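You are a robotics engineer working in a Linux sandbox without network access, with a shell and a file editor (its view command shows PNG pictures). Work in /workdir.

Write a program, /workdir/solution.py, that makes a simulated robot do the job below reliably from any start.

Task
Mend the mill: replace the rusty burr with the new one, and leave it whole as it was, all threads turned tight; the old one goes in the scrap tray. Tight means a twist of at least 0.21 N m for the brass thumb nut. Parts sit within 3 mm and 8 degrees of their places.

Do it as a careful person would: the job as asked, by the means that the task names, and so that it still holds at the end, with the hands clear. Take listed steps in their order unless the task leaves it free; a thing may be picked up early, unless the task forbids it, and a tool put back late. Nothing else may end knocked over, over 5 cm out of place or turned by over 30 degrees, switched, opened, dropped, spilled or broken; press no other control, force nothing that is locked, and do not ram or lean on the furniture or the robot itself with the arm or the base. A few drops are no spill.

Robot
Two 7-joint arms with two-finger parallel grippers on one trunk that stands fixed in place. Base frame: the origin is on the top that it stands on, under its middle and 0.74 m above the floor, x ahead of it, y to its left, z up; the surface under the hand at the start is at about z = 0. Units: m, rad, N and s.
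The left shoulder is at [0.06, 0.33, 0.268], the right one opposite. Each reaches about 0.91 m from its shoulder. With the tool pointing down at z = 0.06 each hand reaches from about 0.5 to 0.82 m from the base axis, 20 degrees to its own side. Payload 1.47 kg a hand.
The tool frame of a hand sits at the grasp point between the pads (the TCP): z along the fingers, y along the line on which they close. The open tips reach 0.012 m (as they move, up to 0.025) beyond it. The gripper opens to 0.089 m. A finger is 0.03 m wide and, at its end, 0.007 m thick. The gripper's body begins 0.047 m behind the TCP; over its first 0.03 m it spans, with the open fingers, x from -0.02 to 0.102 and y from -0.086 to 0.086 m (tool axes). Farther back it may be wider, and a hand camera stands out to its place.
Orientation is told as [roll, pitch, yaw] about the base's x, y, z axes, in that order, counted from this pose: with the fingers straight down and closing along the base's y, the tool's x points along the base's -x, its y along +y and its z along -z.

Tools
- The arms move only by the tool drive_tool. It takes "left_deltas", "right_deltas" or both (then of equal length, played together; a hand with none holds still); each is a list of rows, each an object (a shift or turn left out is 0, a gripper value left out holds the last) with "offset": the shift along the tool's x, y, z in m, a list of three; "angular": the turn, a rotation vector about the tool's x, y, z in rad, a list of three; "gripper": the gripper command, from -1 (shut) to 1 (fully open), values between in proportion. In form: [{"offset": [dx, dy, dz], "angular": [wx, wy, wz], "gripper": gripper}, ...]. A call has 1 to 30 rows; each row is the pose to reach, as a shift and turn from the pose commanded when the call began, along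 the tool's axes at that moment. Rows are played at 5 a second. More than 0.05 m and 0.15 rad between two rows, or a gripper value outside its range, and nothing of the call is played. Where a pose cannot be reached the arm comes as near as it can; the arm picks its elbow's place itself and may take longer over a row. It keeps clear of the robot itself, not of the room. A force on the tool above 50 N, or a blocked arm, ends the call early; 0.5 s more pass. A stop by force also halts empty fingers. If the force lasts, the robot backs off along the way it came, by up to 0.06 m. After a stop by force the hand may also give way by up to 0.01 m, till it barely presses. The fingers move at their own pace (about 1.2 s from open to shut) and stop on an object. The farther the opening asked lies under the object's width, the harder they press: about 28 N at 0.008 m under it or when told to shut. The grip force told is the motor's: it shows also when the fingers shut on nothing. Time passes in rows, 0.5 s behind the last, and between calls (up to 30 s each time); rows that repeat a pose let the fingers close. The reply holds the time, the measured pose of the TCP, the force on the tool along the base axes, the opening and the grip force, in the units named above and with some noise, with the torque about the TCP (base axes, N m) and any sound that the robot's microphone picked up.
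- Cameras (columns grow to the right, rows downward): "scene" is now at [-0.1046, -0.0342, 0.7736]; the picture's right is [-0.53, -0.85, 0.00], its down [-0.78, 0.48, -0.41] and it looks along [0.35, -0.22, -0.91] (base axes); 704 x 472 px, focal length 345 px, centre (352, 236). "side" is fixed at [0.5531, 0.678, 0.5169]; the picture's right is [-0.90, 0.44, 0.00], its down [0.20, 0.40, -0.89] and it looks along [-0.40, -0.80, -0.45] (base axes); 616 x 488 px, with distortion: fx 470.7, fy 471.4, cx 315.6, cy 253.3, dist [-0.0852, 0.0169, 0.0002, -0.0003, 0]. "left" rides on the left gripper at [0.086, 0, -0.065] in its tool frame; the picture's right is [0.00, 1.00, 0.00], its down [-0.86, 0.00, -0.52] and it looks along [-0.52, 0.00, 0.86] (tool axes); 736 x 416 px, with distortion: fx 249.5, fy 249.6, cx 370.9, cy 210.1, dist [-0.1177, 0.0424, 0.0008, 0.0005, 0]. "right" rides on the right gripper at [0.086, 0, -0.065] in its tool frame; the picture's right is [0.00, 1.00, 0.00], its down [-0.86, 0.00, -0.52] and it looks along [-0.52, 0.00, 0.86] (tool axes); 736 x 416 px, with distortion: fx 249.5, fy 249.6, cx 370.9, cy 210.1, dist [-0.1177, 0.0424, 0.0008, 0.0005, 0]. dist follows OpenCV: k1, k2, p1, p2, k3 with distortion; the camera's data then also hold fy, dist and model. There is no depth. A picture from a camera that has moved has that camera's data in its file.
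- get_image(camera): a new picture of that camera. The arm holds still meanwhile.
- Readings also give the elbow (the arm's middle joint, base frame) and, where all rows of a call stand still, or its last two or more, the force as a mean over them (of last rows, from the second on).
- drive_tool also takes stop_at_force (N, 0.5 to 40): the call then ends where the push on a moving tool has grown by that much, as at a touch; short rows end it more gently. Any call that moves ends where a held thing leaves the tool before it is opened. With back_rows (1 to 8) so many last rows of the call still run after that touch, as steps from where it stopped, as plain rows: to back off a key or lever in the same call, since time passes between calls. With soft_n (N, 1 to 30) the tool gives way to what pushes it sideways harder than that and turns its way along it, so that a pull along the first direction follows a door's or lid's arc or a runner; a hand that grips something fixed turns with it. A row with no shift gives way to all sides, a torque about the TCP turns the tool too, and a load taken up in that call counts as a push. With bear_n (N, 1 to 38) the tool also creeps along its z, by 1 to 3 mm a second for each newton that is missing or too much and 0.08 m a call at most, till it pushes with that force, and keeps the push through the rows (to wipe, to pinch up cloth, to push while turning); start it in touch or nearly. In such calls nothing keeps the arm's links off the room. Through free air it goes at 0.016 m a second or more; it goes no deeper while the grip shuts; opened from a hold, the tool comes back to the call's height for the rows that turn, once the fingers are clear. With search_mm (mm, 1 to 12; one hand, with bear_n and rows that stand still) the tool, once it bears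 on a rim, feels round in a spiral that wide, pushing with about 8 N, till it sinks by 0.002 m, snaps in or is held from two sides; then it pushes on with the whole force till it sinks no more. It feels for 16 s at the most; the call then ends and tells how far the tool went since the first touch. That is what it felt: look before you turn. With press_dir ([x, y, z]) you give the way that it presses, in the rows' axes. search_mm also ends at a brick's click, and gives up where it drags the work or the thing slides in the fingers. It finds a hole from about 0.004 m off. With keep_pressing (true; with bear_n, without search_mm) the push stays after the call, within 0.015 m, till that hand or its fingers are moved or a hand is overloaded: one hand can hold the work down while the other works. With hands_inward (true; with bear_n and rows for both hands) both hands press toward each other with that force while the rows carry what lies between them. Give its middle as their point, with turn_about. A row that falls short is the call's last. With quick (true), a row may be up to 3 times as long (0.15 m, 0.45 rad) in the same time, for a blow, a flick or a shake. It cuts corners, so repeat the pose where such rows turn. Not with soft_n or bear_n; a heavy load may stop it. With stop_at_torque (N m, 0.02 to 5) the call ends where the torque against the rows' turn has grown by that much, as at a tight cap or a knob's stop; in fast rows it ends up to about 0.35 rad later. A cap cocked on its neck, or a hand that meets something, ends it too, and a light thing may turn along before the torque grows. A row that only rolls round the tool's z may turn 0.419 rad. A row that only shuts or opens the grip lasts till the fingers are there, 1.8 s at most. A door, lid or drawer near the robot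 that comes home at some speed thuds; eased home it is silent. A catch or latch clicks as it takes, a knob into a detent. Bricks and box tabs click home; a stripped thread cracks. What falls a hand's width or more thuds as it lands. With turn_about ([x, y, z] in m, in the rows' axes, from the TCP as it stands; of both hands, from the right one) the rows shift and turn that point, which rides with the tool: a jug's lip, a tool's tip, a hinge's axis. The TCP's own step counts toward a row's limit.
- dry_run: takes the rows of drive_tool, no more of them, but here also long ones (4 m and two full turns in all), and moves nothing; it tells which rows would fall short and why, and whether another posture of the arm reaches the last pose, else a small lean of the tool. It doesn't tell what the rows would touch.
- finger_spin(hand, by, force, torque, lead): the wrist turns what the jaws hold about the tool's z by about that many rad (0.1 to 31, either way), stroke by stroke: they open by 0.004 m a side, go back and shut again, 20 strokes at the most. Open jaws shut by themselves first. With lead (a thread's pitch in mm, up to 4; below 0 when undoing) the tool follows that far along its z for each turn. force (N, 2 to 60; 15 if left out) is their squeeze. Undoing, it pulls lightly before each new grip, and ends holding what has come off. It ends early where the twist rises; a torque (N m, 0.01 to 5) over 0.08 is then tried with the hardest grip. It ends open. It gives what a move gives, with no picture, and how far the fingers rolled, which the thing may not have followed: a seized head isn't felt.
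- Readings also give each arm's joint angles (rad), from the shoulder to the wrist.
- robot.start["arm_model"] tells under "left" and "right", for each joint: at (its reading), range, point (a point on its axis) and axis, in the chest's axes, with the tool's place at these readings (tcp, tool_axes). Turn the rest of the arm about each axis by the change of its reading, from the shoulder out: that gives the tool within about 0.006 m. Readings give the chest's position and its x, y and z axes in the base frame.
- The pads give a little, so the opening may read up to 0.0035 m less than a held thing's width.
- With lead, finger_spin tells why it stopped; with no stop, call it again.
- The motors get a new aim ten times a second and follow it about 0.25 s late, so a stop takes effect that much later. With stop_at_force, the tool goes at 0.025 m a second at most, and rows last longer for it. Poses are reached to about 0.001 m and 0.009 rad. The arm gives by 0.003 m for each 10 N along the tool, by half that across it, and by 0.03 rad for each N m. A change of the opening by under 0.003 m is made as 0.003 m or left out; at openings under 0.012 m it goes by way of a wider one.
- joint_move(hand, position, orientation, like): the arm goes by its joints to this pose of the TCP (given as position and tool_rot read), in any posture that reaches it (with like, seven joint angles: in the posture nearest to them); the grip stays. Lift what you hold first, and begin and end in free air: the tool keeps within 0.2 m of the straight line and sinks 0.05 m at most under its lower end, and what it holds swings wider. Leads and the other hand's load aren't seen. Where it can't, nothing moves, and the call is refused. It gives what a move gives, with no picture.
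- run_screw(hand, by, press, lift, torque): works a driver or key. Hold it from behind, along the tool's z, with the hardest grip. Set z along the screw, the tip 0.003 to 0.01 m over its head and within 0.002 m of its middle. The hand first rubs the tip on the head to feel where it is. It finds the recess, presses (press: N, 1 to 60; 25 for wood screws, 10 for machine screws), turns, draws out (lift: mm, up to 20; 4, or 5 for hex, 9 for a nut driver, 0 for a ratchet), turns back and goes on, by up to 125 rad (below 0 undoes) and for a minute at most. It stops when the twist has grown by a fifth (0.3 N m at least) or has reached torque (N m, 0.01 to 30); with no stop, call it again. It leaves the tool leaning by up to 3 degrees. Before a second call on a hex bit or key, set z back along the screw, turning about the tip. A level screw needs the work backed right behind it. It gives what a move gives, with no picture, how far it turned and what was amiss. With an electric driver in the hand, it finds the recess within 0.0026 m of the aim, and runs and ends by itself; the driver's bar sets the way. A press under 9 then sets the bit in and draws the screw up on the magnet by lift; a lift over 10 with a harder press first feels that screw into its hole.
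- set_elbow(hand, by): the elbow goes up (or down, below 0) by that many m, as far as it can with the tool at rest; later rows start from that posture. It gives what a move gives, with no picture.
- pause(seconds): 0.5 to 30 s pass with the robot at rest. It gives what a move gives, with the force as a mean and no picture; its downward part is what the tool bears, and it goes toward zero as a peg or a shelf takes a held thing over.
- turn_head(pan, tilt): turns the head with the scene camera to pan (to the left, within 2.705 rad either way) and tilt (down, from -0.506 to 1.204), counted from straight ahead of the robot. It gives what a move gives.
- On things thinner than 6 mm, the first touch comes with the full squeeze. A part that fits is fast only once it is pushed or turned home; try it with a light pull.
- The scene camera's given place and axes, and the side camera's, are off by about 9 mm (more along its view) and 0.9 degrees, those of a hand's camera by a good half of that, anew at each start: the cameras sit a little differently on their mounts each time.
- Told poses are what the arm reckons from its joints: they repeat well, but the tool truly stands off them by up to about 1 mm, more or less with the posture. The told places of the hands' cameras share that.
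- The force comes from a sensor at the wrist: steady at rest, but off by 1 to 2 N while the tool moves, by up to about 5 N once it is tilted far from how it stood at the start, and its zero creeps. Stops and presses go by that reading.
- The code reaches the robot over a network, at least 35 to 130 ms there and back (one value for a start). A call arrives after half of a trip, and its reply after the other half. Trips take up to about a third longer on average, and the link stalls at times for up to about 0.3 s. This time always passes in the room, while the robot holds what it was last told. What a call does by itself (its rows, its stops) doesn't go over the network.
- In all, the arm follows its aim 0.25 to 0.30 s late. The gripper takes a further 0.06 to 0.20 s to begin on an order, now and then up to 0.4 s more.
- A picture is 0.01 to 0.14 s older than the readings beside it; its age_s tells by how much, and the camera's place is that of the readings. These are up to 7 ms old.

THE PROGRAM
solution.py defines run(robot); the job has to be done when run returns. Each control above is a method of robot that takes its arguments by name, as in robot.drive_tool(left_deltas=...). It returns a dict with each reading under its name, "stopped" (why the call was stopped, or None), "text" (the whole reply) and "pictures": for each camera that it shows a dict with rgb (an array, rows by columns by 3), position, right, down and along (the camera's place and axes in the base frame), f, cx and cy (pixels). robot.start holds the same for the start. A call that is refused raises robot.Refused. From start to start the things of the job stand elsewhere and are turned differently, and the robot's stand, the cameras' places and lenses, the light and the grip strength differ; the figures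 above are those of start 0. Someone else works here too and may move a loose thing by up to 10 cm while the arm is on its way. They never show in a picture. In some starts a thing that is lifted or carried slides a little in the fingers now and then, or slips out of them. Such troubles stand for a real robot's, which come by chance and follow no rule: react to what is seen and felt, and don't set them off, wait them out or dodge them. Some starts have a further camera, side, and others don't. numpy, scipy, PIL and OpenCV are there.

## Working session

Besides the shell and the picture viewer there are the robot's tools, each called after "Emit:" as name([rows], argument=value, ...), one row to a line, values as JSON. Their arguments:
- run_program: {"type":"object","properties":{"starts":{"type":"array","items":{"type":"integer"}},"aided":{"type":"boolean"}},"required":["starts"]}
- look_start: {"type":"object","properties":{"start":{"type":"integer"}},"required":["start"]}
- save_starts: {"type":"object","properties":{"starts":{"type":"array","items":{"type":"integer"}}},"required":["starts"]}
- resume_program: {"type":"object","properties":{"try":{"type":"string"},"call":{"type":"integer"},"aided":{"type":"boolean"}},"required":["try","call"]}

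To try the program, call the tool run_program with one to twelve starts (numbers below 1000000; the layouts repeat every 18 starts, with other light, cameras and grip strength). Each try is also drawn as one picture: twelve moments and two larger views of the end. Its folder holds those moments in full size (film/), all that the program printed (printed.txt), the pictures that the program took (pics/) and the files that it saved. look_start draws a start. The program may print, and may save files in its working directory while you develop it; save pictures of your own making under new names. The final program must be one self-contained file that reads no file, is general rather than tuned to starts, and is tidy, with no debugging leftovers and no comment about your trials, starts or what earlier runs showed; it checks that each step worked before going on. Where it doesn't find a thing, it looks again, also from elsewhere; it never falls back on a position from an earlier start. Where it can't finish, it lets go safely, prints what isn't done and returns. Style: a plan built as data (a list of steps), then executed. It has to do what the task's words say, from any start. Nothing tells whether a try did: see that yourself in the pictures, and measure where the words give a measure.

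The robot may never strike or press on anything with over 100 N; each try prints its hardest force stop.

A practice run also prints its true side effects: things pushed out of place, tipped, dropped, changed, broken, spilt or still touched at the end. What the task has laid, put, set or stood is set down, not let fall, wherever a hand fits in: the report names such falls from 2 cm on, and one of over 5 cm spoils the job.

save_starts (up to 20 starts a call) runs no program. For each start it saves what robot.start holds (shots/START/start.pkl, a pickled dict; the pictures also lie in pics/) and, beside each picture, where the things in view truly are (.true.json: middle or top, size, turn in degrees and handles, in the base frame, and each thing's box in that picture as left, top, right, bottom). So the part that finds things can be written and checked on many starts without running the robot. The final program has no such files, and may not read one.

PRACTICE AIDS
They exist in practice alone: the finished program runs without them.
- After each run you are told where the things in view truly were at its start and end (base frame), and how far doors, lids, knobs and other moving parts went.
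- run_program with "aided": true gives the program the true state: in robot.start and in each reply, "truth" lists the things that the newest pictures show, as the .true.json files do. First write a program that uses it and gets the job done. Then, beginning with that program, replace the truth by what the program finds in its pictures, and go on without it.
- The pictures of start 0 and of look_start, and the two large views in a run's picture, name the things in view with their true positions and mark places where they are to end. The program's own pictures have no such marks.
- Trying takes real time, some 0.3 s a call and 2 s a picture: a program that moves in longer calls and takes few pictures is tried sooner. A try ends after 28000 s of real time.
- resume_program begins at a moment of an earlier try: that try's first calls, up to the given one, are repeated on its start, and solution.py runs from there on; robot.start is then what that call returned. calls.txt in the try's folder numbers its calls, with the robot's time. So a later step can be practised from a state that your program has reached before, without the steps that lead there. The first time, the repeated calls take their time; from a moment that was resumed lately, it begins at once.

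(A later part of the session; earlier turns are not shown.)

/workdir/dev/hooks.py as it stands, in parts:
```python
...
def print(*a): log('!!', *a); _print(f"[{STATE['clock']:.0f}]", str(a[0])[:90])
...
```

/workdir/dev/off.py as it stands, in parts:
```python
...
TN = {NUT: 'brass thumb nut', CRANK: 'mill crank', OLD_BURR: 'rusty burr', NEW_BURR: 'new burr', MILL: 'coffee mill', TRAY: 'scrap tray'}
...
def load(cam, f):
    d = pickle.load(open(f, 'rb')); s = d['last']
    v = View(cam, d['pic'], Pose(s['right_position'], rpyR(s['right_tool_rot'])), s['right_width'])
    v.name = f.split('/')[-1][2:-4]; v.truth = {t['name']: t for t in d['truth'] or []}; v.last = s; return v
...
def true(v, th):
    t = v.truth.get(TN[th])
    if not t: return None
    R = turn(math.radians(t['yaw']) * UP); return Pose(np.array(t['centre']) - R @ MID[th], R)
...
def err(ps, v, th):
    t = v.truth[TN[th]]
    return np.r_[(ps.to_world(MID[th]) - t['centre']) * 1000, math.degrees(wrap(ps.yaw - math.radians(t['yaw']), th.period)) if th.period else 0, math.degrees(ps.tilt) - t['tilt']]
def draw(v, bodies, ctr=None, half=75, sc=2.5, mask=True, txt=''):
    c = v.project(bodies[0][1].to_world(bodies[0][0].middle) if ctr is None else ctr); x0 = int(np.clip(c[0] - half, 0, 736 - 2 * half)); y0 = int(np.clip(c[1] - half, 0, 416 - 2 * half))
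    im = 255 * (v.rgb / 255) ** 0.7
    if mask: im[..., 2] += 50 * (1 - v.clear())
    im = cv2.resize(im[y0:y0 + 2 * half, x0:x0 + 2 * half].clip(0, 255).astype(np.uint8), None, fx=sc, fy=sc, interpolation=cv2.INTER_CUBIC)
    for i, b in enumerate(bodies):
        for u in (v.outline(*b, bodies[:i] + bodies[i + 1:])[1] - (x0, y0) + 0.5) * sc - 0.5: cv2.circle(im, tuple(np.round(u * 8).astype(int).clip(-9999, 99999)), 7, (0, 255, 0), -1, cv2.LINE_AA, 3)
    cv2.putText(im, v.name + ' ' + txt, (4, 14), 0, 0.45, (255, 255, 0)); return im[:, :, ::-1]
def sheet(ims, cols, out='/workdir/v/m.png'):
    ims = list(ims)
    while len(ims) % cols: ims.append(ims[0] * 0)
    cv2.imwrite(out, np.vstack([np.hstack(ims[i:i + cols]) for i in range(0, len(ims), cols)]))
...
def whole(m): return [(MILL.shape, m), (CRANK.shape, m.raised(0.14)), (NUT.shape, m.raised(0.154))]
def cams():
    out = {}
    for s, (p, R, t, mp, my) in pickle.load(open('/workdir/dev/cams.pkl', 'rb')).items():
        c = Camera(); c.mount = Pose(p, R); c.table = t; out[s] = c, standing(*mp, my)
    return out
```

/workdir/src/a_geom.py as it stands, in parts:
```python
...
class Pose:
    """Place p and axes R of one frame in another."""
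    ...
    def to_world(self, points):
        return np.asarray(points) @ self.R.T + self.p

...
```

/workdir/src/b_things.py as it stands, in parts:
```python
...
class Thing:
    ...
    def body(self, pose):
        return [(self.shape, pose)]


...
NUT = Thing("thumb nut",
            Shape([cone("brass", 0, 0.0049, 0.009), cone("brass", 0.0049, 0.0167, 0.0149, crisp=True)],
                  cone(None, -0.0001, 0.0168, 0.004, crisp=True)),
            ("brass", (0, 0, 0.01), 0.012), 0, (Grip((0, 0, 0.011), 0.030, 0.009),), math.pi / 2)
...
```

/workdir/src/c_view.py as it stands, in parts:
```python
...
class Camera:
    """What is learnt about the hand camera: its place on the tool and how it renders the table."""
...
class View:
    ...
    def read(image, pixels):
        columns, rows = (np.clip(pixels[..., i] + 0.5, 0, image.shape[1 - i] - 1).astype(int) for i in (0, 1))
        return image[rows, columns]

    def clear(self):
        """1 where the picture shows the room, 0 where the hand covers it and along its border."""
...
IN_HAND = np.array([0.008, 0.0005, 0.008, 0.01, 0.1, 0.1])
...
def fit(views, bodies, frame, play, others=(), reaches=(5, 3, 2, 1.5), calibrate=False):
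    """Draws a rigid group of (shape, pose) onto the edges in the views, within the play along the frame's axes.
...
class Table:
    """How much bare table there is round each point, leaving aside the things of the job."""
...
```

```bash
cd /workdir; export OMP_NUM_THREADS=1; awk '{t=$1; gsub(/[\[\]]/,"",t); if (t+0>=178 && t+0<=322) print}' runs/013_start3/log.txt | cut -c1-140 | grep -v "travel" | head -80; cat > dev/show.py <<'E'
import pickle,glob,cv2,sys,numpy as np
run=sys.argv[1]; ims=[]
for n in map(int,sys.argv[2:]):
    f=glob.glob(f'/workdir/runs/{run}/x_{n:03d}_*.pkl')[0]; d=pickle.load(open(f,'rb')); im=d['pic']['rgb'][:,:,::-1].copy(); cv2.putText(im,str(n),(5,20),0,0.7,(0,255,255),2); ims.append(im)
    print(n,[(t['name'][-5:],t.get('centre'),t.get('yaw'),t.get('tilt')) for t in d['truth'] or [] if t['name'] in('brass thumb nut','mill crank','rusty burr','new burr')])
if len(ims)%2: ims.append(ims[0]*0)
cv2.imwrite('/workdir/v/m.png',np.vstack([np.hstack(ims[i:i+2]) for i in range(0,len(ims),2)]))
E
python3 dev/show.py 013_start3 14 18 19 20 24 33
```

```text
[178]   #98 roll/14 p(187.7,15.9,188.6) tw2.70 ln(-0.00,-0.00) F(0.0,0.1,-0.8) Tz0.01 w29.7 q3=0.1 
[179]   #99 touch/3 p(187.5,15.6,194.0) tw2.70 ln(-0.00,-0.00) F(-0.4,0.1,-0.7) Tz0.01 w29.7 q3=0.1 
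[181]   #100 touch/5 p(187.4,16.1,213.7) tw2.69 ln(-0.00,-0.00) F(-0.4,-0.1,-0.3) Tz0.0 w0.0 q3=0.1 S 5: the held thing left the tool; the c
[181] !! setback: the part slipped in the fingers
[182]   #101 set_jaws/1 p(187.4,16.1,213.7) tw2.69 ln(-0.00,-0.00) F(-0.5,-0.2,-0.3) Tz0.0 w0.0 q3=0.1 
[183]   #102 set_jaws/1 p(187.4,16.1,213.5) tw2.69 ln(-0.00,-0.00) F(-0.5,0.0,-0.3) Tz0.0 w50.0 q3=0.1 
[186]   #103 touch/8 p(187.6,15.9,253.3) tw2.70 ln(-0.00,-0.00) F(-0.2,0.0,-0.3) Tz0.01 w50.0 q3=0.1 
[188]   #106 pic 13 views_from
[192]   #109 pic 14 views_from
[195]   #112 pic 15 views_from
[195]     recognise thumb nut (196,38,116) y-2 t8 err(0.0,-0.6,1.1,0.0,3.1) credit 0.57 4.3s
[206]   #114 set_jaws/1 p(187.3,16.0,229.7) tw-1.60 ln(0.00,-0.00) F(-0.2,0.2,0.0) Tz0.01 w46.9 q3=0.7 
[209]   #116 pic 16 confirm
[209]     track thumb nut (196,38,116) y-2 t8 err(0.0,-0.2,1.1,0.0,3.1) credit 0.61 0.1s
[213]   #117 touch/17 p(197.2,38.7,187.7) tw0.06 ln(0.00,0.00) F(-0.1,-0.3,-0.1) Tz0.01 w46.9 q3=0.5 
[213]   #118 pic 17 confirm
[213]     track thumb nut (196,39,116) y-9 t8 err(0.1,-0.3,1.1,0.0,3.1) credit 0.49 0.1s
[216]   #119 touch/9 p(197.2,38.4,147.5) tw0.06 ln(0.00,0.00) F(0.1,0.1,-0.3) Tz0.01 w46.9 q3=0.6 
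[216]   #120 pic 18 confirm
[216]     track thumb nut (196,39,116) y-11 t8 err(0.2,0.1,1.1,0.0,3.1) credit 0.39 0.1s
[217]   #121 touch/1 p(197.5,38.9,148.3) tw0.06 ln(0.00,-0.00) F(0.2,0.2,-0.2) Tz0.01 w46.9 q3=0.6 
[218]   #122 set_jaws/1 p(197.4,38.9,148.4) tw0.06 ln(-0.00,-0.00) F(-0.8,0.7,0.1) Tz-0.02 w29.7 q3=0.6 
[221]   #123 touch/9 p(197.1,38.9,188.0) tw0.06 ln(-0.00,-0.00) F(-0.6,0.7,-5.5) Tz-0.01 w29.0 q3=0.5 
[221]   #124 pic 19 set_down
[221]     track thumb nut (197,43,156) y-11 t13 err(0.4,1.7,2.1,0.0,2.9) credit 0.50 0.1s
[223]   #126 line/2 p(197.0,38.4,238.9) tw0.06 ln(0.00,-0.00) F(0.0,0.1,-0.9) Tz0.02 w29.0 q3=0.5 
[226] !! setback: the part slipped in the fingers
[227]   #128 set_jaws/1 p(528.6,-50.9,240.3) tw-0.02 ln(-0.12,0.19) F(-0.4,-0.2,0.4) Tz0.02 w0.0 q3=0.3 
[228]   #129 set_jaws/1 p(528.6,-50.9,240.3) tw-0.02 ln(-0.12,0.19) F(-0.4,-0.1,0.6) Tz0.01 w49.7 q3=0.3 
[232]   #132 pic 20 views_from
[236]   #135 pic 21 views_from
[239]   #138 pic 22 views_from
[239]     recognise thumb nut (610,-80,16) y66 t88 err(-0.0,0.2,1.1,0.0,-2.0) credit 0.52 4.0s
[239] == lay_aside crank
[247]   #140 set_jaws/1 p(528.2,-51.1,110.0) tw1.60 ln(-0.00,-0.00) F(0.1,0.2,0.3) Tz0.01 w49.7 q3=0.6 
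[251]   #142 pic 23 confirm
[251]     track crank (188,16,133) y-91 t4 err(-1.7,13.6,-53.0,-4.5,-12.7) credit 0.09 0.2s
[251] !! setback: the crank is not where it was
[252]   #143 set_jaws/1 p(187.9,15.3,287.3) tw0.33 ln(-0.00,-0.00) F(0.1,-0.1,-0.4) Tz0.02 w67.5 q3=0.7 
[255]   #146 pic 24 views_from
[259]   #149 pic 25 views_from
[262]   #152 pic 26 views_from
[262]     recognise crank (530,396,-6) y-61 t120 err(375.5,404.9,-220.7,26.2,102.8) credit 0.37 6.2s
[274]   #155 pic 27 views_from
[278]   #158 pic 28 views_from
[281]   #161 pic 29 views_from
[281]     recognise crank (547,370,-52) y-123 t97 err(361.0,370.2,-235.2,-35.5,79.7) credit 0.15 10.0s
[281]     recognise crank (188,10,201) y-87 t17 err(-0.0,1.4,0.1,0.1,-0.2) credit 0.64 11.3s
[304]   #163 set_jaws/1 p(450.6,176.8,246.5) tw1.60 ln(0.00,0.00) F(0.0,-0.5,-0.1) Tz0.01 w50.8 q3=2.4 
[307]   #165 pic 30 confirm
[307]     track crank (188,10,201) y-87 t17 err(0.4,1.7,0.1,0.0,0.0) credit 0.70 0.2s
[311]   #166 touch/16 p(187.2,1.9,267.1) tw0.41 ln(0.08,-0.30) F(0.2,-0.3,-0.2) Tz0.02 w50.8 q3=2.7 
[311]   #167 pic 31 confirm
[311]     track crank (188,10,200) y-87 t17 err(0.1,1.2,-0.3,0.1,-0.3) credit 0.66 0.2s
[314]   #168 touch/9 p(186.9,2.0,226.0) tw0.41 ln(0.08,-0.30) F(-0.2,0.1,-0.4) Tz0.0 w50.8 q3=2.7 
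[314]   #169 pic 32 confirm
[314]     track crank (187,10,200) y-87 t17 err(0.1,1.3,-0.3,0.1,-0.3) credit 0.43 0.2s
[315]   #170 touch/1 p(186.9,2.0,226.3) tw0.41 ln(0.08,-0.30) F(-0.1,0.2,-0.5) Tz0.01 w50.8 q3=2.7 
[317]   #171 set_jaws/1 p(186.9,2.0,226.2) tw0.41 ln(0.08,-0.29) F(-0.1,-0.1,-0.5) Tz0.0 w33.3 q3=2.7 
[319]   #172 touch/8 p(186.7,2.0,266.1) tw0.41 ln(0.09,-0.29) F(0.0,-0.4,-1.3) Tz0.01 w33.3 q3=2.7 
[320]   #173 line/2 p(184.1,-23.0,342.3) tw0.43 ln(0.09,-0.29) F(0.1,0.1,-1.5) Tz0.01 w33.3 q3=2.8 
[320]   #174 pic 33 set_down
[320]     track crank (185,-16,316) y-87 t19 err(0.5,-0.3,-2.4,0.1,2.5) credit 0.49 0.2s
[320]   #175 dry right hand would fall short: row 11, 12, 13, 14, 15 (row 11: joint 2, 7 at its end (1 is at the shoulder); short by 0.006 m
14 [(' burr', [0.308, -0.008, 0.029], 117.0, 0), ('crank', [0.186, -0.025, 0.158], -91.0, 6), ('b nut', [0.197, 0.039, 0.123], 179.0, 5), (' burr', [0.187, 0.015, 0.123], -91.0, 0)]
18 [(' burr', [0.308, -0.008, 0.029], 117.0, 0), ('crank', [0.186, -0.025, 0.158], -91.0, 6), ('b nut', [0.197, 0.039, 0.123], 179.0, 5), (' burr', [0.187, 0.015, 0.123], -91.0, 0)]
19 [(' burr', [0.308, -0.008, 0.029], 117.0, 0), ('crank', [0.186, -0.026, 0.181], -91.0, 10), ('b nut', [0.197, 0.04, 0.162], 179.0, 10), (' burr', [0.187, 0.015, 0.147], -91.0, 2)]
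20 [(' burr', [0.308, -0.008, 0.029], 117.0, 0), ('crank', [0.189, -0.034, 0.21], -87.0, 17), ('b nut', [0.618, -0.083, 0.015], 69.0, 90), (' burr', [0.187, 0.012, 0.181], -87.0, 9)]
24 [(' burr', [0.308, -0.008, 0.029], 117.0, 0), ('crank', [0.189, -0.034, 0.21], -87.0, 17), ('b nut', [0.618, -0.083, 0.015], 69.0, 90), (' burr', [0.187, 0.012, 0.181], -87.0, 9)]
33 [(' burr', [0.308, -0.008, 0.029], 117.0, 0), ('crank', [0.186, -0.058, 0.326], -87.0, 16), ('b nut', [0.618, -0.083, 0.015], 69.0, 90), (' burr', [0.188, 0.016, 0.123], -82.0, 0)]
```

View /workdir/v/m.png

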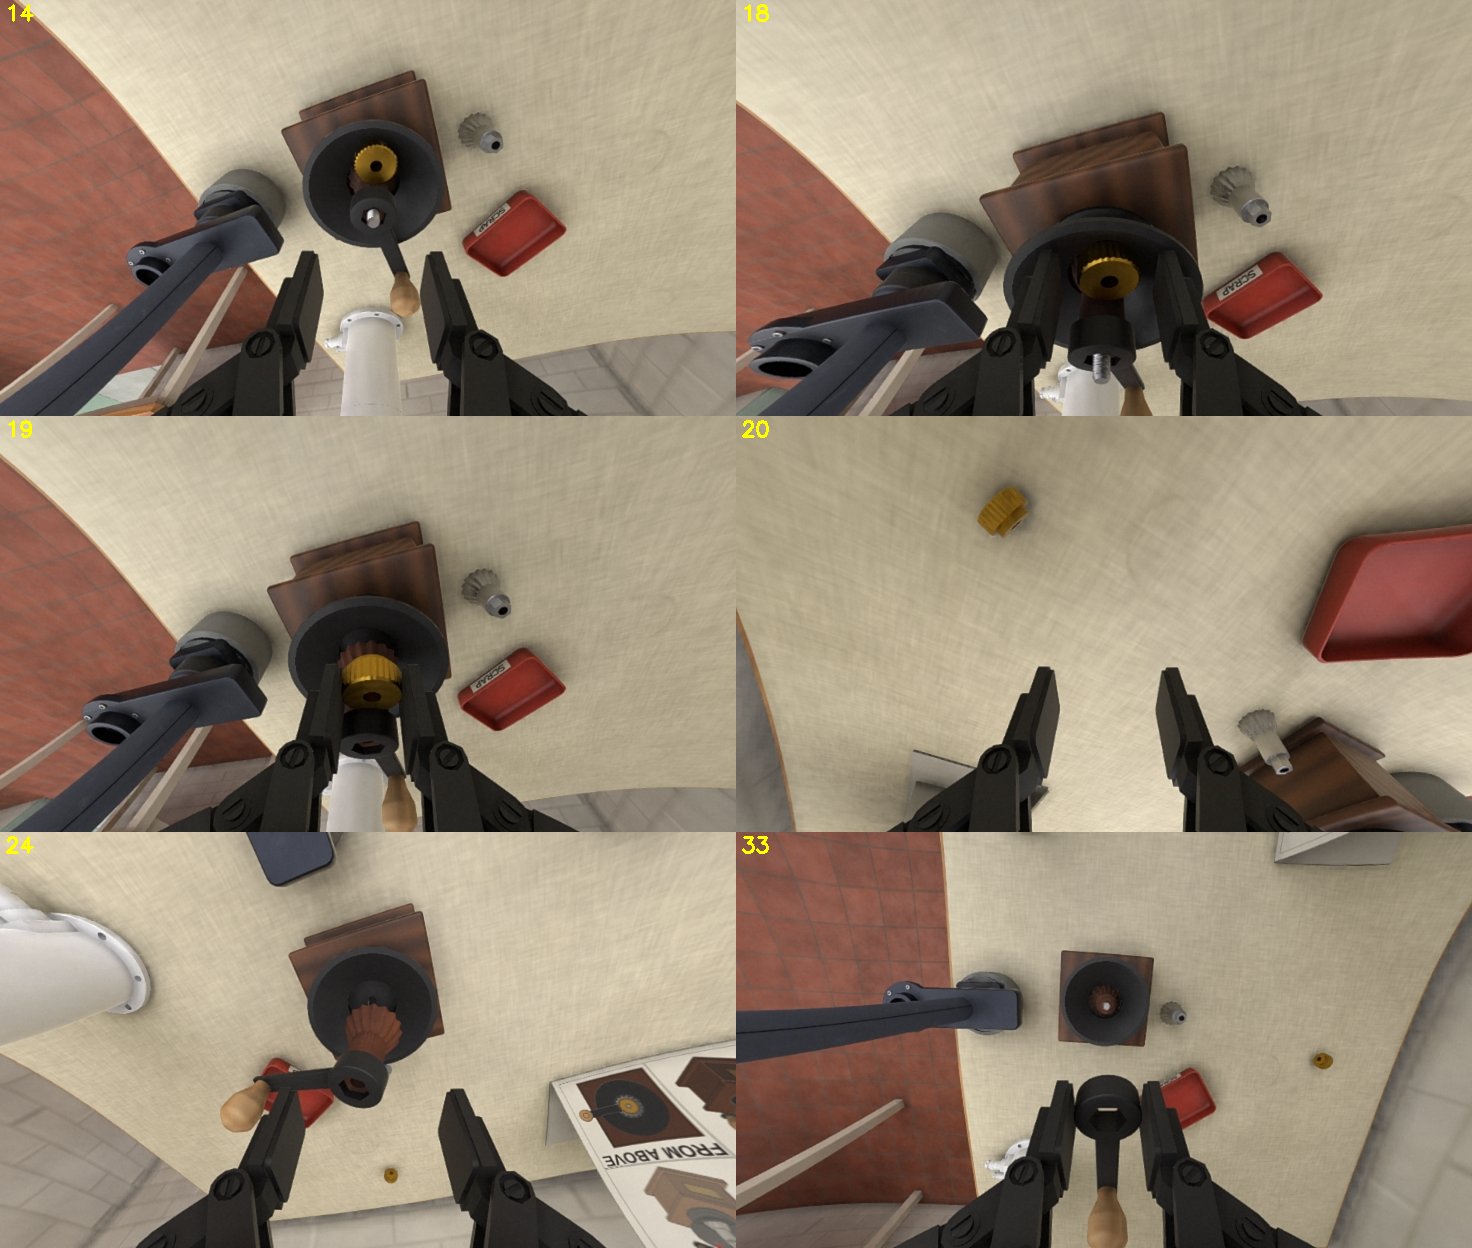

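```bash
cd /workdir; python3 - <<'E'
import pickle,glob
for run in ('013_start3','013_start9','013_start0'):
    print(run)
    for f in sorted(glob.glob(f'runs/{run}/x_*.pkl'))[-22:]:
        d=pickle.load(open(f,'rb'))
        print(f[-16:],round(d['last']['clock']),[(t['name'][-5:],t.get('centre'),t.get('yaw'),t.get('tilt')) for t in d['truth'] or [] if t['name'] in('brass thumb nut','mill crank','coffee mill','new burr')])
E
tail -5 runs/013_start3/printed.txt; tail -12 runs/013_start3/log.txt | cut -c1-140
```

```text
013_start3
_055_confirm.pkl 469 [(' mill', [0.187, 0.016, 0.083], -92.0, 0), (' burr', [0.187, 0.016, 0.123], -157.0, 0), ('crank', [0.186, -0.023, 0.161], -92.0, 0), ('b nut', [0.516, -0.066, 0.009], 94.0, 0)]
_056_confirm.pkl 482 [(' mill', [0.187, 0.016, 0.083], -92.0, 0), (' burr', [0.187, 0.016, 0.123], -157.0, 0), ('crank', [0.186, -0.023, 0.161], -92.0, 0), ('b nut', [0.516, -0.066, 0.009], 94.0, 0)]
_057_confirm.pkl 486 [(' mill', [0.187, 0.016, 0.083], -92.0, 0), (' burr', [0.187, 0.016, 0.123], -157.0, 0), ('crank', [0.186, -0.023, 0.161], -92.0, 0), ('b nut', [0.516, -0.066, 0.009], 94.0, 0)]
_058_confirm.pkl 489 [(' mill', [0.187, 0.016, 0.083], -92.0, 0), (' burr', [0.187, 0.016, 0.123], -157.0, 0), ('crank', [0.186, -0.023, 0.161], -92.0, 0), ('b nut', [0.516, -0.066, 0.009], 94.0, 0)]
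/x_059_hover.pkl 504 [(' mill', [0.187, 0.016, 0.083], -92.0, 0), (' burr', [0.187, 0.016, 0.123], -157.0, 0), ('crank', [0.186, -0.023, 0.161], -92.0, 0), ('b nut', [0.188, 0.015, 0.186], -83.0, 0)]
/x_060_hover.pkl 534 [(' mill', [0.187, 0.016, 0.083], -92.0, 0), (' burr', [0.187, 0.016, 0.123], -157.0, 0), ('crank', [0.185, -0.023, 0.16], -93.0, 1), ('b nut', [0.188, 0.017, 0.184], -84.0, 4)]
_061_confirm.pkl 658 [(' mill', [0.187, 0.015, 0.083], -92.0, 0), (' burr', [0.187, 0.016, 0.123], -158.0, 0), ('crank', [0.18, -0.022, 0.161], -100.0, 0), ('b nut', [0.187, 0.015, 0.162], 49.0, 0)]
_062_confirm.pkl 666 [(' mill', [0.187, 0.015, 0.083], -92.0, 0), (' burr', [0.187, 0.016, 0.123], -158.0, 0), ('crank', [0.18, -0.022, 0.161], -100.0, 0), ('b nut', [0.187, 0.015, 0.162], 49.0, 0)]
_063_confirm.pkl 670 [(' mill', [0.187, 0.015, 0.083], -92.0, 0), (' burr', [0.187, 0.016, 0.123], -158.0, 0), ('crank', [0.18, -0.022, 0.161], -100.0, 0), ('b nut', [0.187, 0.015, 0.162], 49.0, 0)]
_064_confirm.pkl 673 [(' mill', [0.187, 0.015, 0.083], -92.0, 0), (' burr', [0.187, 0.016, 0.123], -158.0, 0), ('crank', [0.18, -0.022, 0.161], -100.0, 0), ('b nut', [0.187, 0.015, 0.162], 49.0, 0)]
_065_confirm.pkl 754 [(' mill', [0.187, 0.015, 0.083], -92.0, 0), (' burr', [0.187, 0.016, 0.123], -158.0, 0), ('crank', [0.18, -0.022, 0.161], -100.0, 0), ('b nut', [0.187, 0.015, 0.162], 39.0, 0)]
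_066_confirm.pkl 758 [(' mill', [0.187, 0.015, 0.083], -92.0, 0), (' burr', [0.187, 0.016, 0.123], -158.0, 0), ('crank', [0.18, -0.022, 0.161], -100.0, 0), ('b nut', [0.187, 0.015, 0.162], 39.0, 0)]
_067_confirm.pkl 761 [(' mill', [0.187, 0.015, 0.083], -92.0, 0), (' burr', [0.187, 0.016, 0.123], -158.0, 0), ('crank', [0.18, -0.022, 0.161], -100.0, 0), ('b nut', [0.187, 0.015, 0.162], 39.0, 0)]
_068_confirm.pkl 846 [(' mill', [0.187, 0.015, 0.083], -92.0, 0), (' burr', [0.187, 0.016, 0.123], -158.0, 0), ('crank', [0.18, -0.022, 0.161], -101.0, 0), ('b nut', [0.187, 0.015, 0.162], 36.0, 0)]
_069_confirm.pkl 851 [(' mill', [0.187, 0.015, 0.083], -92.0, 0), (' burr', [0.187, 0.016, 0.123], -158.0, 0), ('crank', [0.18, -0.022, 0.161], -101.0, 0), ('b nut', [0.187, 0.015, 0.162], 36.0, 0)]
_070_confirm.pkl 853 [(' mill', [0.187, 0.015, 0.083], -92.0, 0), (' burr', [0.187, 0.016, 0.123], -158.0, 0), ('crank', [0.18, -0.022, 0.161], -101.0, 0), ('b nut', [0.187, 0.015, 0.162], 36.0, 0)]
_071_confirm.pkl 940 [(' mill', [0.187, 0.016, 0.083], -92.0, 0), (' burr', [0.187, 0.016, 0.123], -158.0, 0), ('crank', [0.18, -0.022, 0.161], -101.0, 0), ('b nut', [0.187, 0.016, 0.162], 35.0, 0)]
_072_confirm.pkl 945 [(' mill', [0.187, 0.016, 0.083], -92.0, 0), (' burr', [0.187, 0.016, 0.123], -158.0, 0), ('crank', [0.18, -0.022, 0.161], -101.0, 0), ('b nut', [0.187, 0.016, 0.162], 35.0, 0)]
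_073_confirm.pkl 947 [(' mill', [0.187, 0.016, 0.083], -92.0, 0), (' burr', [0.187, 0.016, 0.123], -158.0, 0), ('crank', [0.18, -0.022, 0.161], -101.0, 0), ('b nut', [0.187, 0.016, 0.162], 35.0, 0)]
_074_confirm.pkl 1038 [(' mill', [0.187, 0.016, 0.083], -92.0, 0), (' burr', [0.187, 0.016, 0.123], -159.0, 0), ('crank', [0.18, -0.022, 0.161], -101.0, 0), ('b nut', [0.187, 0.016, 0.162], 33.0, 0)]
_075_confirm.pkl 1042 [(' mill', [0.187, 0.016, 0.083], -92.0, 0), (' burr', [0.187, 0.016, 0.123], -159.0, 0), ('crank', [0.18, -0.022, 0.161], -101.0, 0), ('b nut', [0.187, 0.016, 0.162], 33.0, 0)]
_076_confirm.pkl 1044 [(' mill', [0.187, 0.016, 0.083], -92.0, 0), (' burr', [0.187, 0.016, 0.123], -159.0, 0), ('crank', [0.18, -0.022, 0.161], -101.0, 0), ('b nut', [0.187, 0.016, 0.162], 33.0, 0)]
013_start9
_030_confirm.pkl 280 [(' mill', [0.219, -0.236, 0.083], -60.0, 0), (' burr', [0.201, -0.651, 0.029], 46.0, 0), ('crank', [0.543, -0.246, 0.021], -129.0, 0), ('b nut', [0.199, 0.009, 0.009], -172.0, 0)]
_031_confirm.pkl 283 [(' mill', [0.219, -0.236, 0.083], -60.0, 0), (' burr', [0.201, -0.651, 0.029], 46.0, 0), ('crank', [0.543, -0.246, 0.021], -129.0, 0), ('b nut', [0.199, 0.009, 0.009], -172.0, 0)]
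_032_confirm.pkl 288 [(' mill', [0.219, -0.236, 0.083], -60.0, 0), (' burr', [0.201, -0.651, 0.029], 46.0, 0), ('crank', [0.543, -0.246, 0.021], -129.0, 0), ('b nut', [0.199, 0.009, 0.009], -172.0, 0)]
_033_confirm.pkl 290 [(' mill', [0.219, -0.236, 0.083], -60.0, 0), (' burr', [0.201, -0.651, 0.029], 46.0, 0), ('crank', [0.543, -0.246, 0.021], -129.0, 0), ('b nut', [0.199, 0.009, 0.009], -172.0, 0)]
/x_034_hover.pkl 302 [(' mill', [0.219, -0.236, 0.083], -60.0, 0), (' burr', [0.218, -0.235, 0.207], 173.0, 0), ('crank', [0.543, -0.246, 0.021], -129.0, 0), ('b nut', [0.199, 0.009, 0.009], -172.0, 0)]
_035_confirm.pkl 323 [(' mill', [0.219, -0.236, 0.083], -60.0, 0), (' burr', [0.219, -0.236, 0.123], 179.0, 0), ('crank', [0.543, -0.246, 0.021], -129.0, 0), ('b nut', [0.199, 0.009, 0.009], -172.0, 0)]
_036_confirm.pkl 330 [(' mill', [0.219, -0.236, 0.083], -60.0, 0), (' burr', [0.219, -0.236, 0.123], 179.0, 0), ('crank', [0.543, -0.246, 0.021], -129.0, 0), ('b nut', [0.199, 0.009, 0.009], -172.0, 0)]
_037_confirm.pkl 334 [(' mill', [0.219, -0.236, 0.083], -60.0, 0), (' burr', [0.219, -0.236, 0.123], 179.0, 0), ('crank', [0.543, -0.246, 0.021], -129.0, 0), ('b nut', [0.199, 0.009, 0.009], -172.0, 0)]
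_038_confirm.pkl 337 [(' mill', [0.219, -0.236, 0.083], -60.0, 0), (' burr', [0.219, -0.236, 0.123], 179.0, 0), ('crank', [0.543, -0.246, 0.021], -129.0, 0), ('b nut', [0.199, 0.009, 0.009], -172.0, 0)]
/x_039_hover.pkl 348 [(' mill', [0.219, -0.236, 0.083], -60.0, 0), (' burr', [0.219, -0.236, 0.123], 179.0, 0), ('crank', [0.237, -0.269, 0.199], -62.0, 0), ('b nut', [0.199, 0.009, 0.009], -172.0, 0)]
_040_confirm.pkl 363 [(' mill', [0.219, -0.236, 0.083], -60.0, 0), (' burr', [0.218, -0.236, 0.123], 179.0, 0), ('crank', [0.238, -0.271, 0.158], -61.0, 5), ('b nut', [0.199, 0.009, 0.009], -172.0, 0)]
_041_confirm.pkl 368 [(' mill', [0.219, -0.236, 0.083], -60.0, 0), (' burr', [0.218, -0.236, 0.123], 179.0, 0), ('crank', [0.238, -0.271, 0.158], -61.0, 5), ('b nut', [0.199, 0.009, 0.009], -172.0, 0)]
_042_confirm.pkl 372 [(' mill', [0.219, -0.236, 0.083], -60.0, 0), (' burr', [0.218, -0.236, 0.123], 179.0, 0), ('crank', [0.238, -0.271, 0.158], -61.0, 5), ('b nut', [0.199, 0.009, 0.009], -172.0, 0)]
_043_confirm.pkl 375 [(' mill', [0.219, -0.236, 0.083], -60.0, 0), (' burr', [0.218, -0.236, 0.123], 179.0, 0), ('crank', [0.238, -0.271, 0.158], -61.0, 5), ('b nut', [0.199, 0.009, 0.009], -172.0, 0)]
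/x_044_hover.pkl 386 [(' mill', [0.219, -0.236, 0.083], -60.0, 0), (' burr', [0.218, -0.236, 0.123], 179.0, 0), ('crank', [0.238, -0.271, 0.158], -61.0, 5), ('b nut', [0.217, -0.236, 0.186], -59.0, 0)]
/x_045_hover.pkl 416 [(' mill', [0.219, -0.236, 0.083], -60.0, 0), (' burr', [0.218, -0.236, 0.123], 179.0, 0), ('crank', [0.238, -0.271, 0.158], -61.0, 5), ('b nut', [0.22, -0.236, 0.184], -58.0, 5)]
/x_046_hover.pkl 446 [(' mill', [0.219, -0.236, 0.083], -60.0, 0), (' burr', [0.218, -0.236, 0.123], 179.0, 0), ('crank', [0.238, -0.271, 0.158], -61.0, 5), ('b nut', [0.219, -0.236, 0.183], -58.0, 5)]
/x_047_hover.pkl 477 [(' mill', [0.219, -0.236, 0.083], -60.0, 0), (' burr', [0.218, -0.236, 0.123], 179.0, 0), ('crank', [0.238, -0.271, 0.158], -61.0, 5), ('b nut', [0.22, -0.235, 0.184], -59.0, 5)]
_048_confirm.pkl 593 [(' mill', [0.219, -0.236, 0.083], -60.0, 0), (' burr', [0.219, -0.235, 0.123], 179.0, 0), ('crank', [0.238, -0.269, 0.161], -60.0, 0), ('b nut', [0.219, -0.236, 0.163], -162.0, 0)]
_049_confirm.pkl 599 [(' mill', [0.219, -0.236, 0.083], -60.0, 0), (' burr', [0.219, -0.235, 0.123], 179.0, 0), ('crank', [0.238, -0.269, 0.161], -60.0, 0), ('b nut', [0.219, -0.236, 0.163], -162.0, 0)]
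_050_confirm.pkl 603 [(' mill', [0.219, -0.236, 0.083], -60.0, 0), (' burr', [0.219, -0.235, 0.123], 179.0, 0), ('crank', [0.238, -0.269, 0.161], -60.0, 0), ('b nut', [0.219, -0.236, 0.163], -162.0, 0)]
_051_confirm.pkl 606 [(' mill', [0.219, -0.236, 0.083], -60.0, 0), (' burr', [0.219, -0.235, 0.123], 179.0, 0), ('crank', [0.238, -0.269, 0.161], -60.0, 0), ('b nut', [0.219, -0.236, 0.163], -162.0, 0)]
013_start0
_031_confirm.pkl 291 [(' mill', [0.198, -0.071, 0.083], -46.0, 0), (' burr', [0.274, -0.233, 0.029], -103.0, 0), ('crank', [0.441, -0.29, 0.021], 144.0, 0), ('b nut', [0.28, 0.149, 0.009], 116.0, 0)]
_032_confirm.pkl 293 [(' mill', [0.198, -0.071, 0.083], -46.0, 0), (' burr', [0.274, -0.233, 0.029], -103.0, 0), ('crank', [0.441, -0.29, 0.021], 144.0, 0), ('b nut', [0.28, 0.149, 0.009], 116.0, 0)]
/x_033_hover.pkl 303 [(' mill', [0.198, -0.071, 0.083], -46.0, 0), (' burr', [0.198, -0.071, 0.205], -46.0, 0), ('crank', [0.441, -0.29, 0.021], 144.0, 0), ('b nut', [0.28, 0.149, 0.009], 116.0, 0)]
_034_confirm.pkl 316 [(' mill', [0.198, -0.071, 0.083], -46.0, 0), (' burr', [0.198, -0.07, 0.123], -46.0, 0), ('crank', [0.441, -0.29, 0.021], 144.0, 0), ('b nut', [0.28, 0.149, 0.009], 116.0, 0)]
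_035_confirm.pkl 323 [(' mill', [0.198, -0.071, 0.083], -46.0, 0), (' burr', [0.198, -0.07, 0.123], -46.0, 0), ('crank', [0.441, -0.29, 0.021], 144.0, 0), ('b nut', [0.28, 0.149, 0.009], 116.0, 0)]
_036_confirm.pkl 327 [(' mill', [0.198, -0.071, 0.083], -46.0, 0), (' burr', [0.198, -0.07, 0.123], -46.0, 0), ('crank', [0.441, -0.29, 0.021], 144.0, 0), ('b nut', [0.28, 0.149, 0.009], 116.0, 0)]
_037_confirm.pkl 330 [(' mill', [0.198, -0.071, 0.083], -46.0, 0), (' burr', [0.198, -0.07, 0.123], -46.0, 0), ('crank', [0.441, -0.29, 0.021], 144.0, 0), ('b nut', [0.28, 0.149, 0.009], 116.0, 0)]
/x_038_hover.pkl 340 [(' mill', [0.198, -0.071, 0.083], -46.0, 0), (' burr', [0.198, -0.072, 0.205], -47.0, 0), ('crank', [0.441, -0.29, 0.021], 144.0, 0), ('b nut', [0.28, 0.149, 0.009], 116.0, 0)]
_039_confirm.pkl 352 [(' mill', [0.198, -0.071, 0.083], -46.0, 0), (' burr', [0.198, -0.07, 0.123], -47.0, 0), ('crank', [0.441, -0.29, 0.021], 144.0, 0), ('b nut', [0.28, 0.149, 0.009], 116.0, 0)]
_040_confirm.pkl 360 [(' mill', [0.198, -0.071, 0.083], -46.0, 0), (' burr', [0.198, -0.07, 0.123], -47.0, 0), ('crank', [0.441, -0.29, 0.021], 144.0, 0), ('b nut', [0.28, 0.149, 0.009], 116.0, 0)]
_041_confirm.pkl 364 [(' mill', [0.198, -0.071, 0.083], -46.0, 0), (' burr', [0.198, -0.07, 0.123], -47.0, 0), ('crank', [0.441, -0.29, 0.021], 144.0, 0), ('b nut', [0.28, 0.149, 0.009], 116.0, 0)]
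_042_confirm.pkl 367 [(' mill', [0.198, -0.071, 0.083], -46.0, 0), (' burr', [0.198, -0.07, 0.123], -47.0, 0), ('crank', [0.441, -0.29, 0.021], 144.0, 0), ('b nut', [0.28, 0.149, 0.009], 116.0, 0)]
/x_043_hover.pkl 380 [(' mill', [0.198, -0.071, 0.083], -46.0, 0), (' burr', [0.198, -0.07, 0.123], -47.0, 0), ('crank', [0.225, -0.099, 0.198], -47.0, 0), ('b nut', [0.28, 0.149, 0.009], 116.0, 0)]
_044_confirm.pkl 395 [(' mill', [0.198, -0.071, 0.083], -46.0, 0), (' burr', [0.197, -0.071, 0.123], -47.0, 0), ('crank', [0.224, -0.101, 0.159], -47.0, 5), ('b nut', [0.28, 0.149, 0.009], 116.0, 0)]
_045_confirm.pkl 400 [(' mill', [0.198, -0.071, 0.083], -46.0, 0), (' burr', [0.197, -0.071, 0.123], -47.0, 0), ('crank', [0.224, -0.101, 0.159], -47.0, 5), ('b nut', [0.28, 0.149, 0.009], 116.0, 0)]
_046_confirm.pkl 404 [(' mill', [0.198, -0.071, 0.083], -46.0, 0), (' burr', [0.197, -0.071, 0.123], -47.0, 0), ('crank', [0.224, -0.101, 0.159], -47.0, 5), ('b nut', [0.28, 0.149, 0.009], 116.0, 0)]
_047_confirm.pkl 407 [(' mill', [0.198, -0.071, 0.083], -46.0, 0), (' burr', [0.197, -0.071, 0.123], -47.0, 0), ('crank', [0.224, -0.101, 0.159], -47.0, 5), ('b nut', [0.28, 0.149, 0.009], 116.0, 0)]
/x_048_hover.pkl 419 [(' mill', [0.198, -0.071, 0.083], -46.0, 0), (' burr', [0.197, -0.071, 0.123], -47.0, 0), ('crank', [0.224, -0.101, 0.159], -47.0, 5), ('b nut', [0.199, -0.071, 0.186], -95.0, 0)]
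_049_confirm.pkl 527 [(' mill', [0.198, -0.071, 0.083], -47.0, 0), (' burr', [0.198, -0.071, 0.123], -48.0, 0), ('crank', [0.223, -0.1, 0.161], -50.0, 0), ('b nut', [0.198, -0.071, 0.162], -102.0, 0)]
_050_confirm.pkl 535 [(' mill', [0.198, -0.071, 0.083], -47.0, 0), (' burr', [0.198, -0.071, 0.123], -48.0, 0), ('crank', [0.223, -0.1, 0.161], -50.0, 0), ('b nut', [0.198, -0.071, 0.162], -102.0, 0)]
_051_confirm.pkl 539 [(' mill', [0.198, -0.071, 0.083], -47.0, 0), (' burr', [0.198, -0.071, 0.123], -48.0, 0), ('crank', [0.223, -0.1, 0.161], -50.0, 0), ('b nut', [0.198, -0.071, 0.162], -102.0, 0)]
_052_confirm.pkl 542 [(' mill', [0.198, -0.071, 0.083], -47.0, 0), (' burr', [0.198, -0.071, 0.123], -48.0, 0), ('crank', [0.223, -0.1, 0.161], -50.0, 0), ('b nut', [0.198, -0.071, 0.162], -102.0, 0)]
[837] setback: the thumb nut does not get tight
[931] setback: the thumb nut does not get tight
[1028] setback: the thumb nut does not get tight
[1058] The mill is mended.
t=1058 pics=76 cpu=90
[1047]   #573 set_jaws/1 p(187.0,14.3,179.4) tw-0.03 ln(-0.00,-0.00) F(0.6,0.1,0.5) Tz0.02 w29.7 q3=0.5 
[1048]   #574 set_jaws/1 p(187.0,14.3,179.4) tw-0.03 ln(-0.00,-0.00) F(-0.4,0.8,0.0) Tz0.03 w39.5 q3=0.5 
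[1049]   #575 roll/3 p(186.9,14.4,179.5) tw1.00 ln(0.00,-0.00) F(-0.4,0.4,-0.1) Tz0.04 w39.5 q3=0.4 
[1050]   #576 line/1 p(187.3,16.4,181.0) tw1.01 ln(0.00,-0.00) F(-0.4,0.2,-0.3) Tz0.04 w39.5 q3=0.4 
[1052]   #577 set_jaws/1 p(187.0,16.2,180.9) tw1.01 ln(0.00,-0.00) F(-1.6,-0.7,0.1) Tz0.04 w29.7 q3=0.4 
[1053]   #578 roll/30 p(187.2,16.1,180.6) tw0.97 ln(0.00,0.00) F(-1.3,-0.5,-0.1) Tz-0.07 w30.1 q3=0.4 S 3: the torque grew by the amount ask
[1054]   #579 set_jaws/1 p(187.3,16.1,180.6) tw0.98 ln(0.00,0.00) F(-0.4,0.2,-0.1) Tz0.04 w50.0 q3=0.4 
[1055]   #580 line/1 p(187.2,15.5,219.7) tw0.98 ln(0.00,0.00) F(-0.4,0.4,-0.1) Tz0.03 w50.0 q3=0.3 
[1055] == withdraw
[1056]   #581 line/1 p(187.2,15.6,240.6) tw0.98 ln(0.00,0.00) F(-0.1,1.0,0.1) Tz0.03 w50.0 q3=0.3 
[1058]   #582 travel/8 p(187.2,15.5,380.6) tw0.01 ln(-0.00,-0.00) F(-0.2,0.3,0.1) Tz0.03 w50.0 q3=0.4 
[1058] !! The mill is mended.
```

```bash
cd /workdir; export OMP_NUM_THREADS=1; cat >> dev/off.py <<'E'
BY = {t.name: t for t in TN}
def state(run, step='survey'):
    d = pickle.load(open(f'/workdir/runs/{run}/state_{step}.pkl', 'rb')); c = Camera(); c.mount = Pose(*d['mount']); c.table = d['table']
    return c, {BY[k]: Pose(*v) for k, v in d['where'].items()}, d
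def pic(cam, run, n): return load(cam, glob.glob(f'/workdir/runs/{run}/x_{n:03d}_*.pkl')[0])
E
cat > dev/t11.py <<'E'
exec(open('/workdir/dev/off.py').read())
c, where, d = state('013_start15'); ims = []
for n in (29, 31, 55, 56, 57, 73):
    v = pic(c, '013_start15', n); k = v.colours
    root = cv2.GaussianBlur(np.sqrt(v.rgb), (0, 0), 0.6); dy, dx = np.gradient(root, axis=(0, 1)); e = (dx * dx + dy * dy).sum(2)
    m = np.dstack([k['steel'], cv2.GaussianBlur(e / (e + 0.05), (0, 0), 1.5), 0 * e]) * 255 * v.clear()[..., None]
    ims += [v.rgb.astype(np.uint8)[:, :, ::-1], m.astype(np.uint8)[:, :, ::-1]]
sheet([cv2.resize(i, None, fx=0.6, fy=0.6, interpolation=cv2.INTER_AREA) for i in ims], 4)
ims = []
for s, (c, m) in cams().items():
    vs = [load(c, f) for f in sorted(glob.glob(f'/workdir/runs/012_start{s}/x_*.pkl'))[:7]]
    t = Table(vs, whole(m)); r = t.rooms; X, Y = Table.AXES
    i, j = np.nonzero(r > 0); print(s, 'x', X[i].min().round(2), X[i].max().round(2), 'y', Y[j].min().round(2), Y[j].max().round(2))
    ims.append(cv2.resize(np.dstack([(r > 0) * 200] * 3).astype(np.uint8)[::-1, ::-1], None, fx=2, fy=2, interpolation=0))
sheet(ims, 4, '/workdir/v/m2.png')
E
python3 dev/t11.py
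```

```text
0 x -0.17 0.81 y -0.9 0.56
1 x -0.1 0.89 y -0.9 0.69
2 x -0.11 0.89 y -0.9 0.54
3 x -0.1 0.89 y -0.9 0.69
5 x -0.13 0.89 y -0.9 0.5
8 x -0.18 0.89 y -0.9 0.66
9 x -0.12 0.89 y -0.9 0.45
10 x -0.1 0.89 y -0.9 0.6
12 x -0.09 0.89 y -0.9 0.69
13 x -0.17 0.86 y -0.9 0.55
15 x -0.13 0.89 y -0.9 0.69
16 x -0.12 0.89 y -0.9 0.6
```

View /workdir/v/m.png

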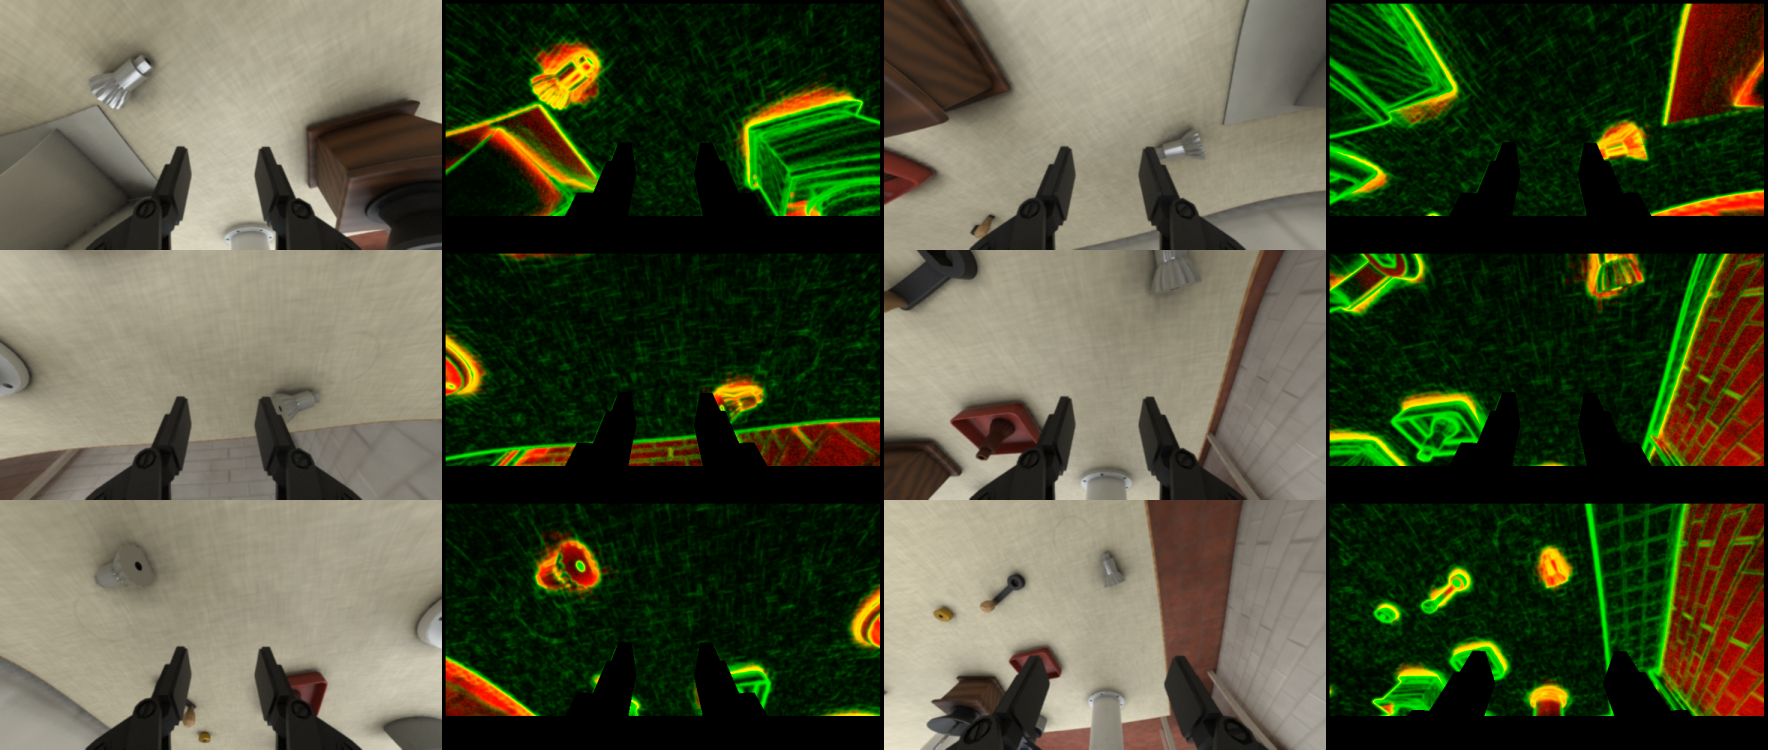

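View /workdir/v/m2.png

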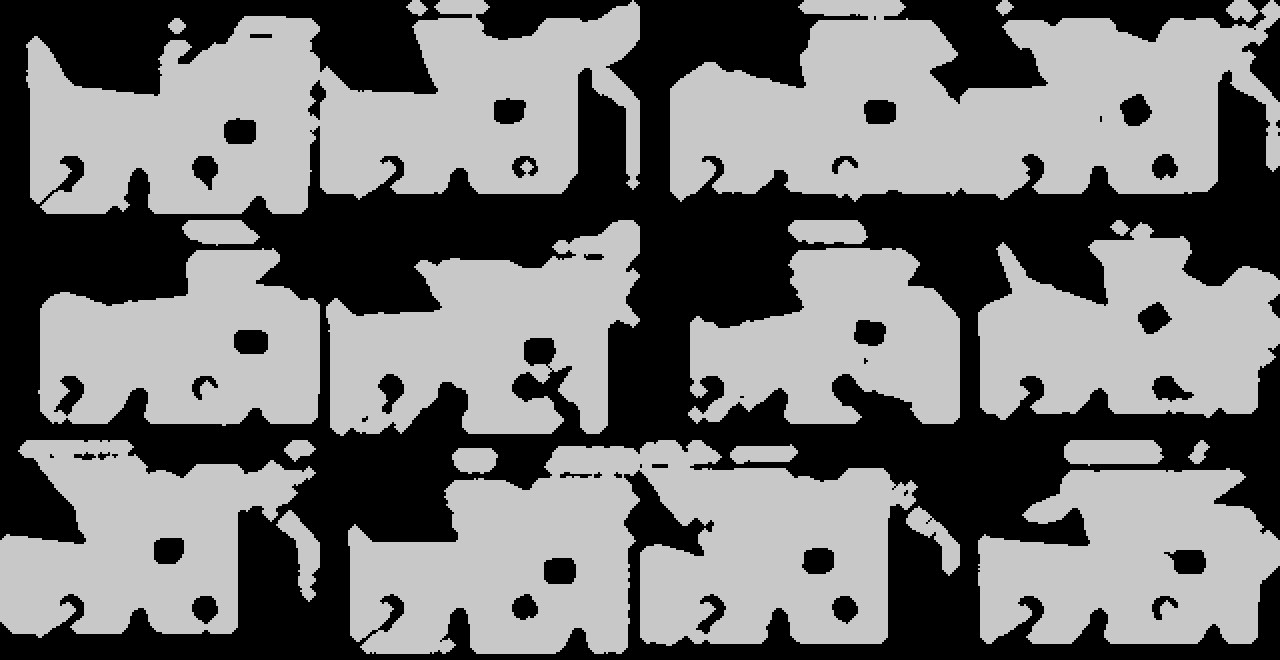

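```bash
cd /workdir; export OMP_NUM_THREADS=1; cat > dev/t12.py <<'E'
exec(open('/workdir/dev/off.py').read())
ims = []
for run, ns in (('013_start9', (44, 51)), ('013_start3', (59, 58)), ('013_start0', (48, 52))):
    c, where, d = state(run)
    for n in ns:
        v = pic(c, run, n); ps = true(v, NUT)
        p2, q = fit([v], NUT.body(ps), Pose(ps.to_world(NUT.pivot)), np.array([.003, .003, .003, 0, 0, 0]))
        p3, q3 = fit([v], NUT.body(ps), Pose(ps.to_world(NUT.pivot), v.tool.R), IN_HAND)
        print(run, n, err(p2, v, NUT), round(q, 2), err(p3, v, NUT), round(q3, 2))
        ims.append(draw(v, NUT.body(p2), half=48, sc=5.5, mask=False))
sheet(ims, 3)
E
python3 dev/t12.py
```

```text
013_start9 44 [ 0.7  0.3 -1.4  0.   0. ] 0.73 [ 1.2  0.2 -1.9  0.   0.7] 0.74
013_start9 51 [-0.7 -0.1 -0.7  0.   0. ] 0.73 [0.1 0.3 0.3 0.  4.4] 0.8
013_start3 59 [ 1.3  1.2 -1.   0.   0. ] 0.74 [ 1.6  1.5 -1.5  0.   0.8] 0.75
013_start3 58 [-0.2 -0.6 -1.3  0.   0. ] 0.73 [-0.3 -0.6 -1.5  0.   0.3] 0.75
013_start0 48 [ 0.8  0.4 -0.4  0.   0. ] 0.68 [ 1.5  1.1 -1.2  0.   1.5] 0.7
013_start0 52 [0.1 0.3 0.4 0.  0. ] 0.71 [0.9 0.7 1.4 0.  3.6] 0.77
```

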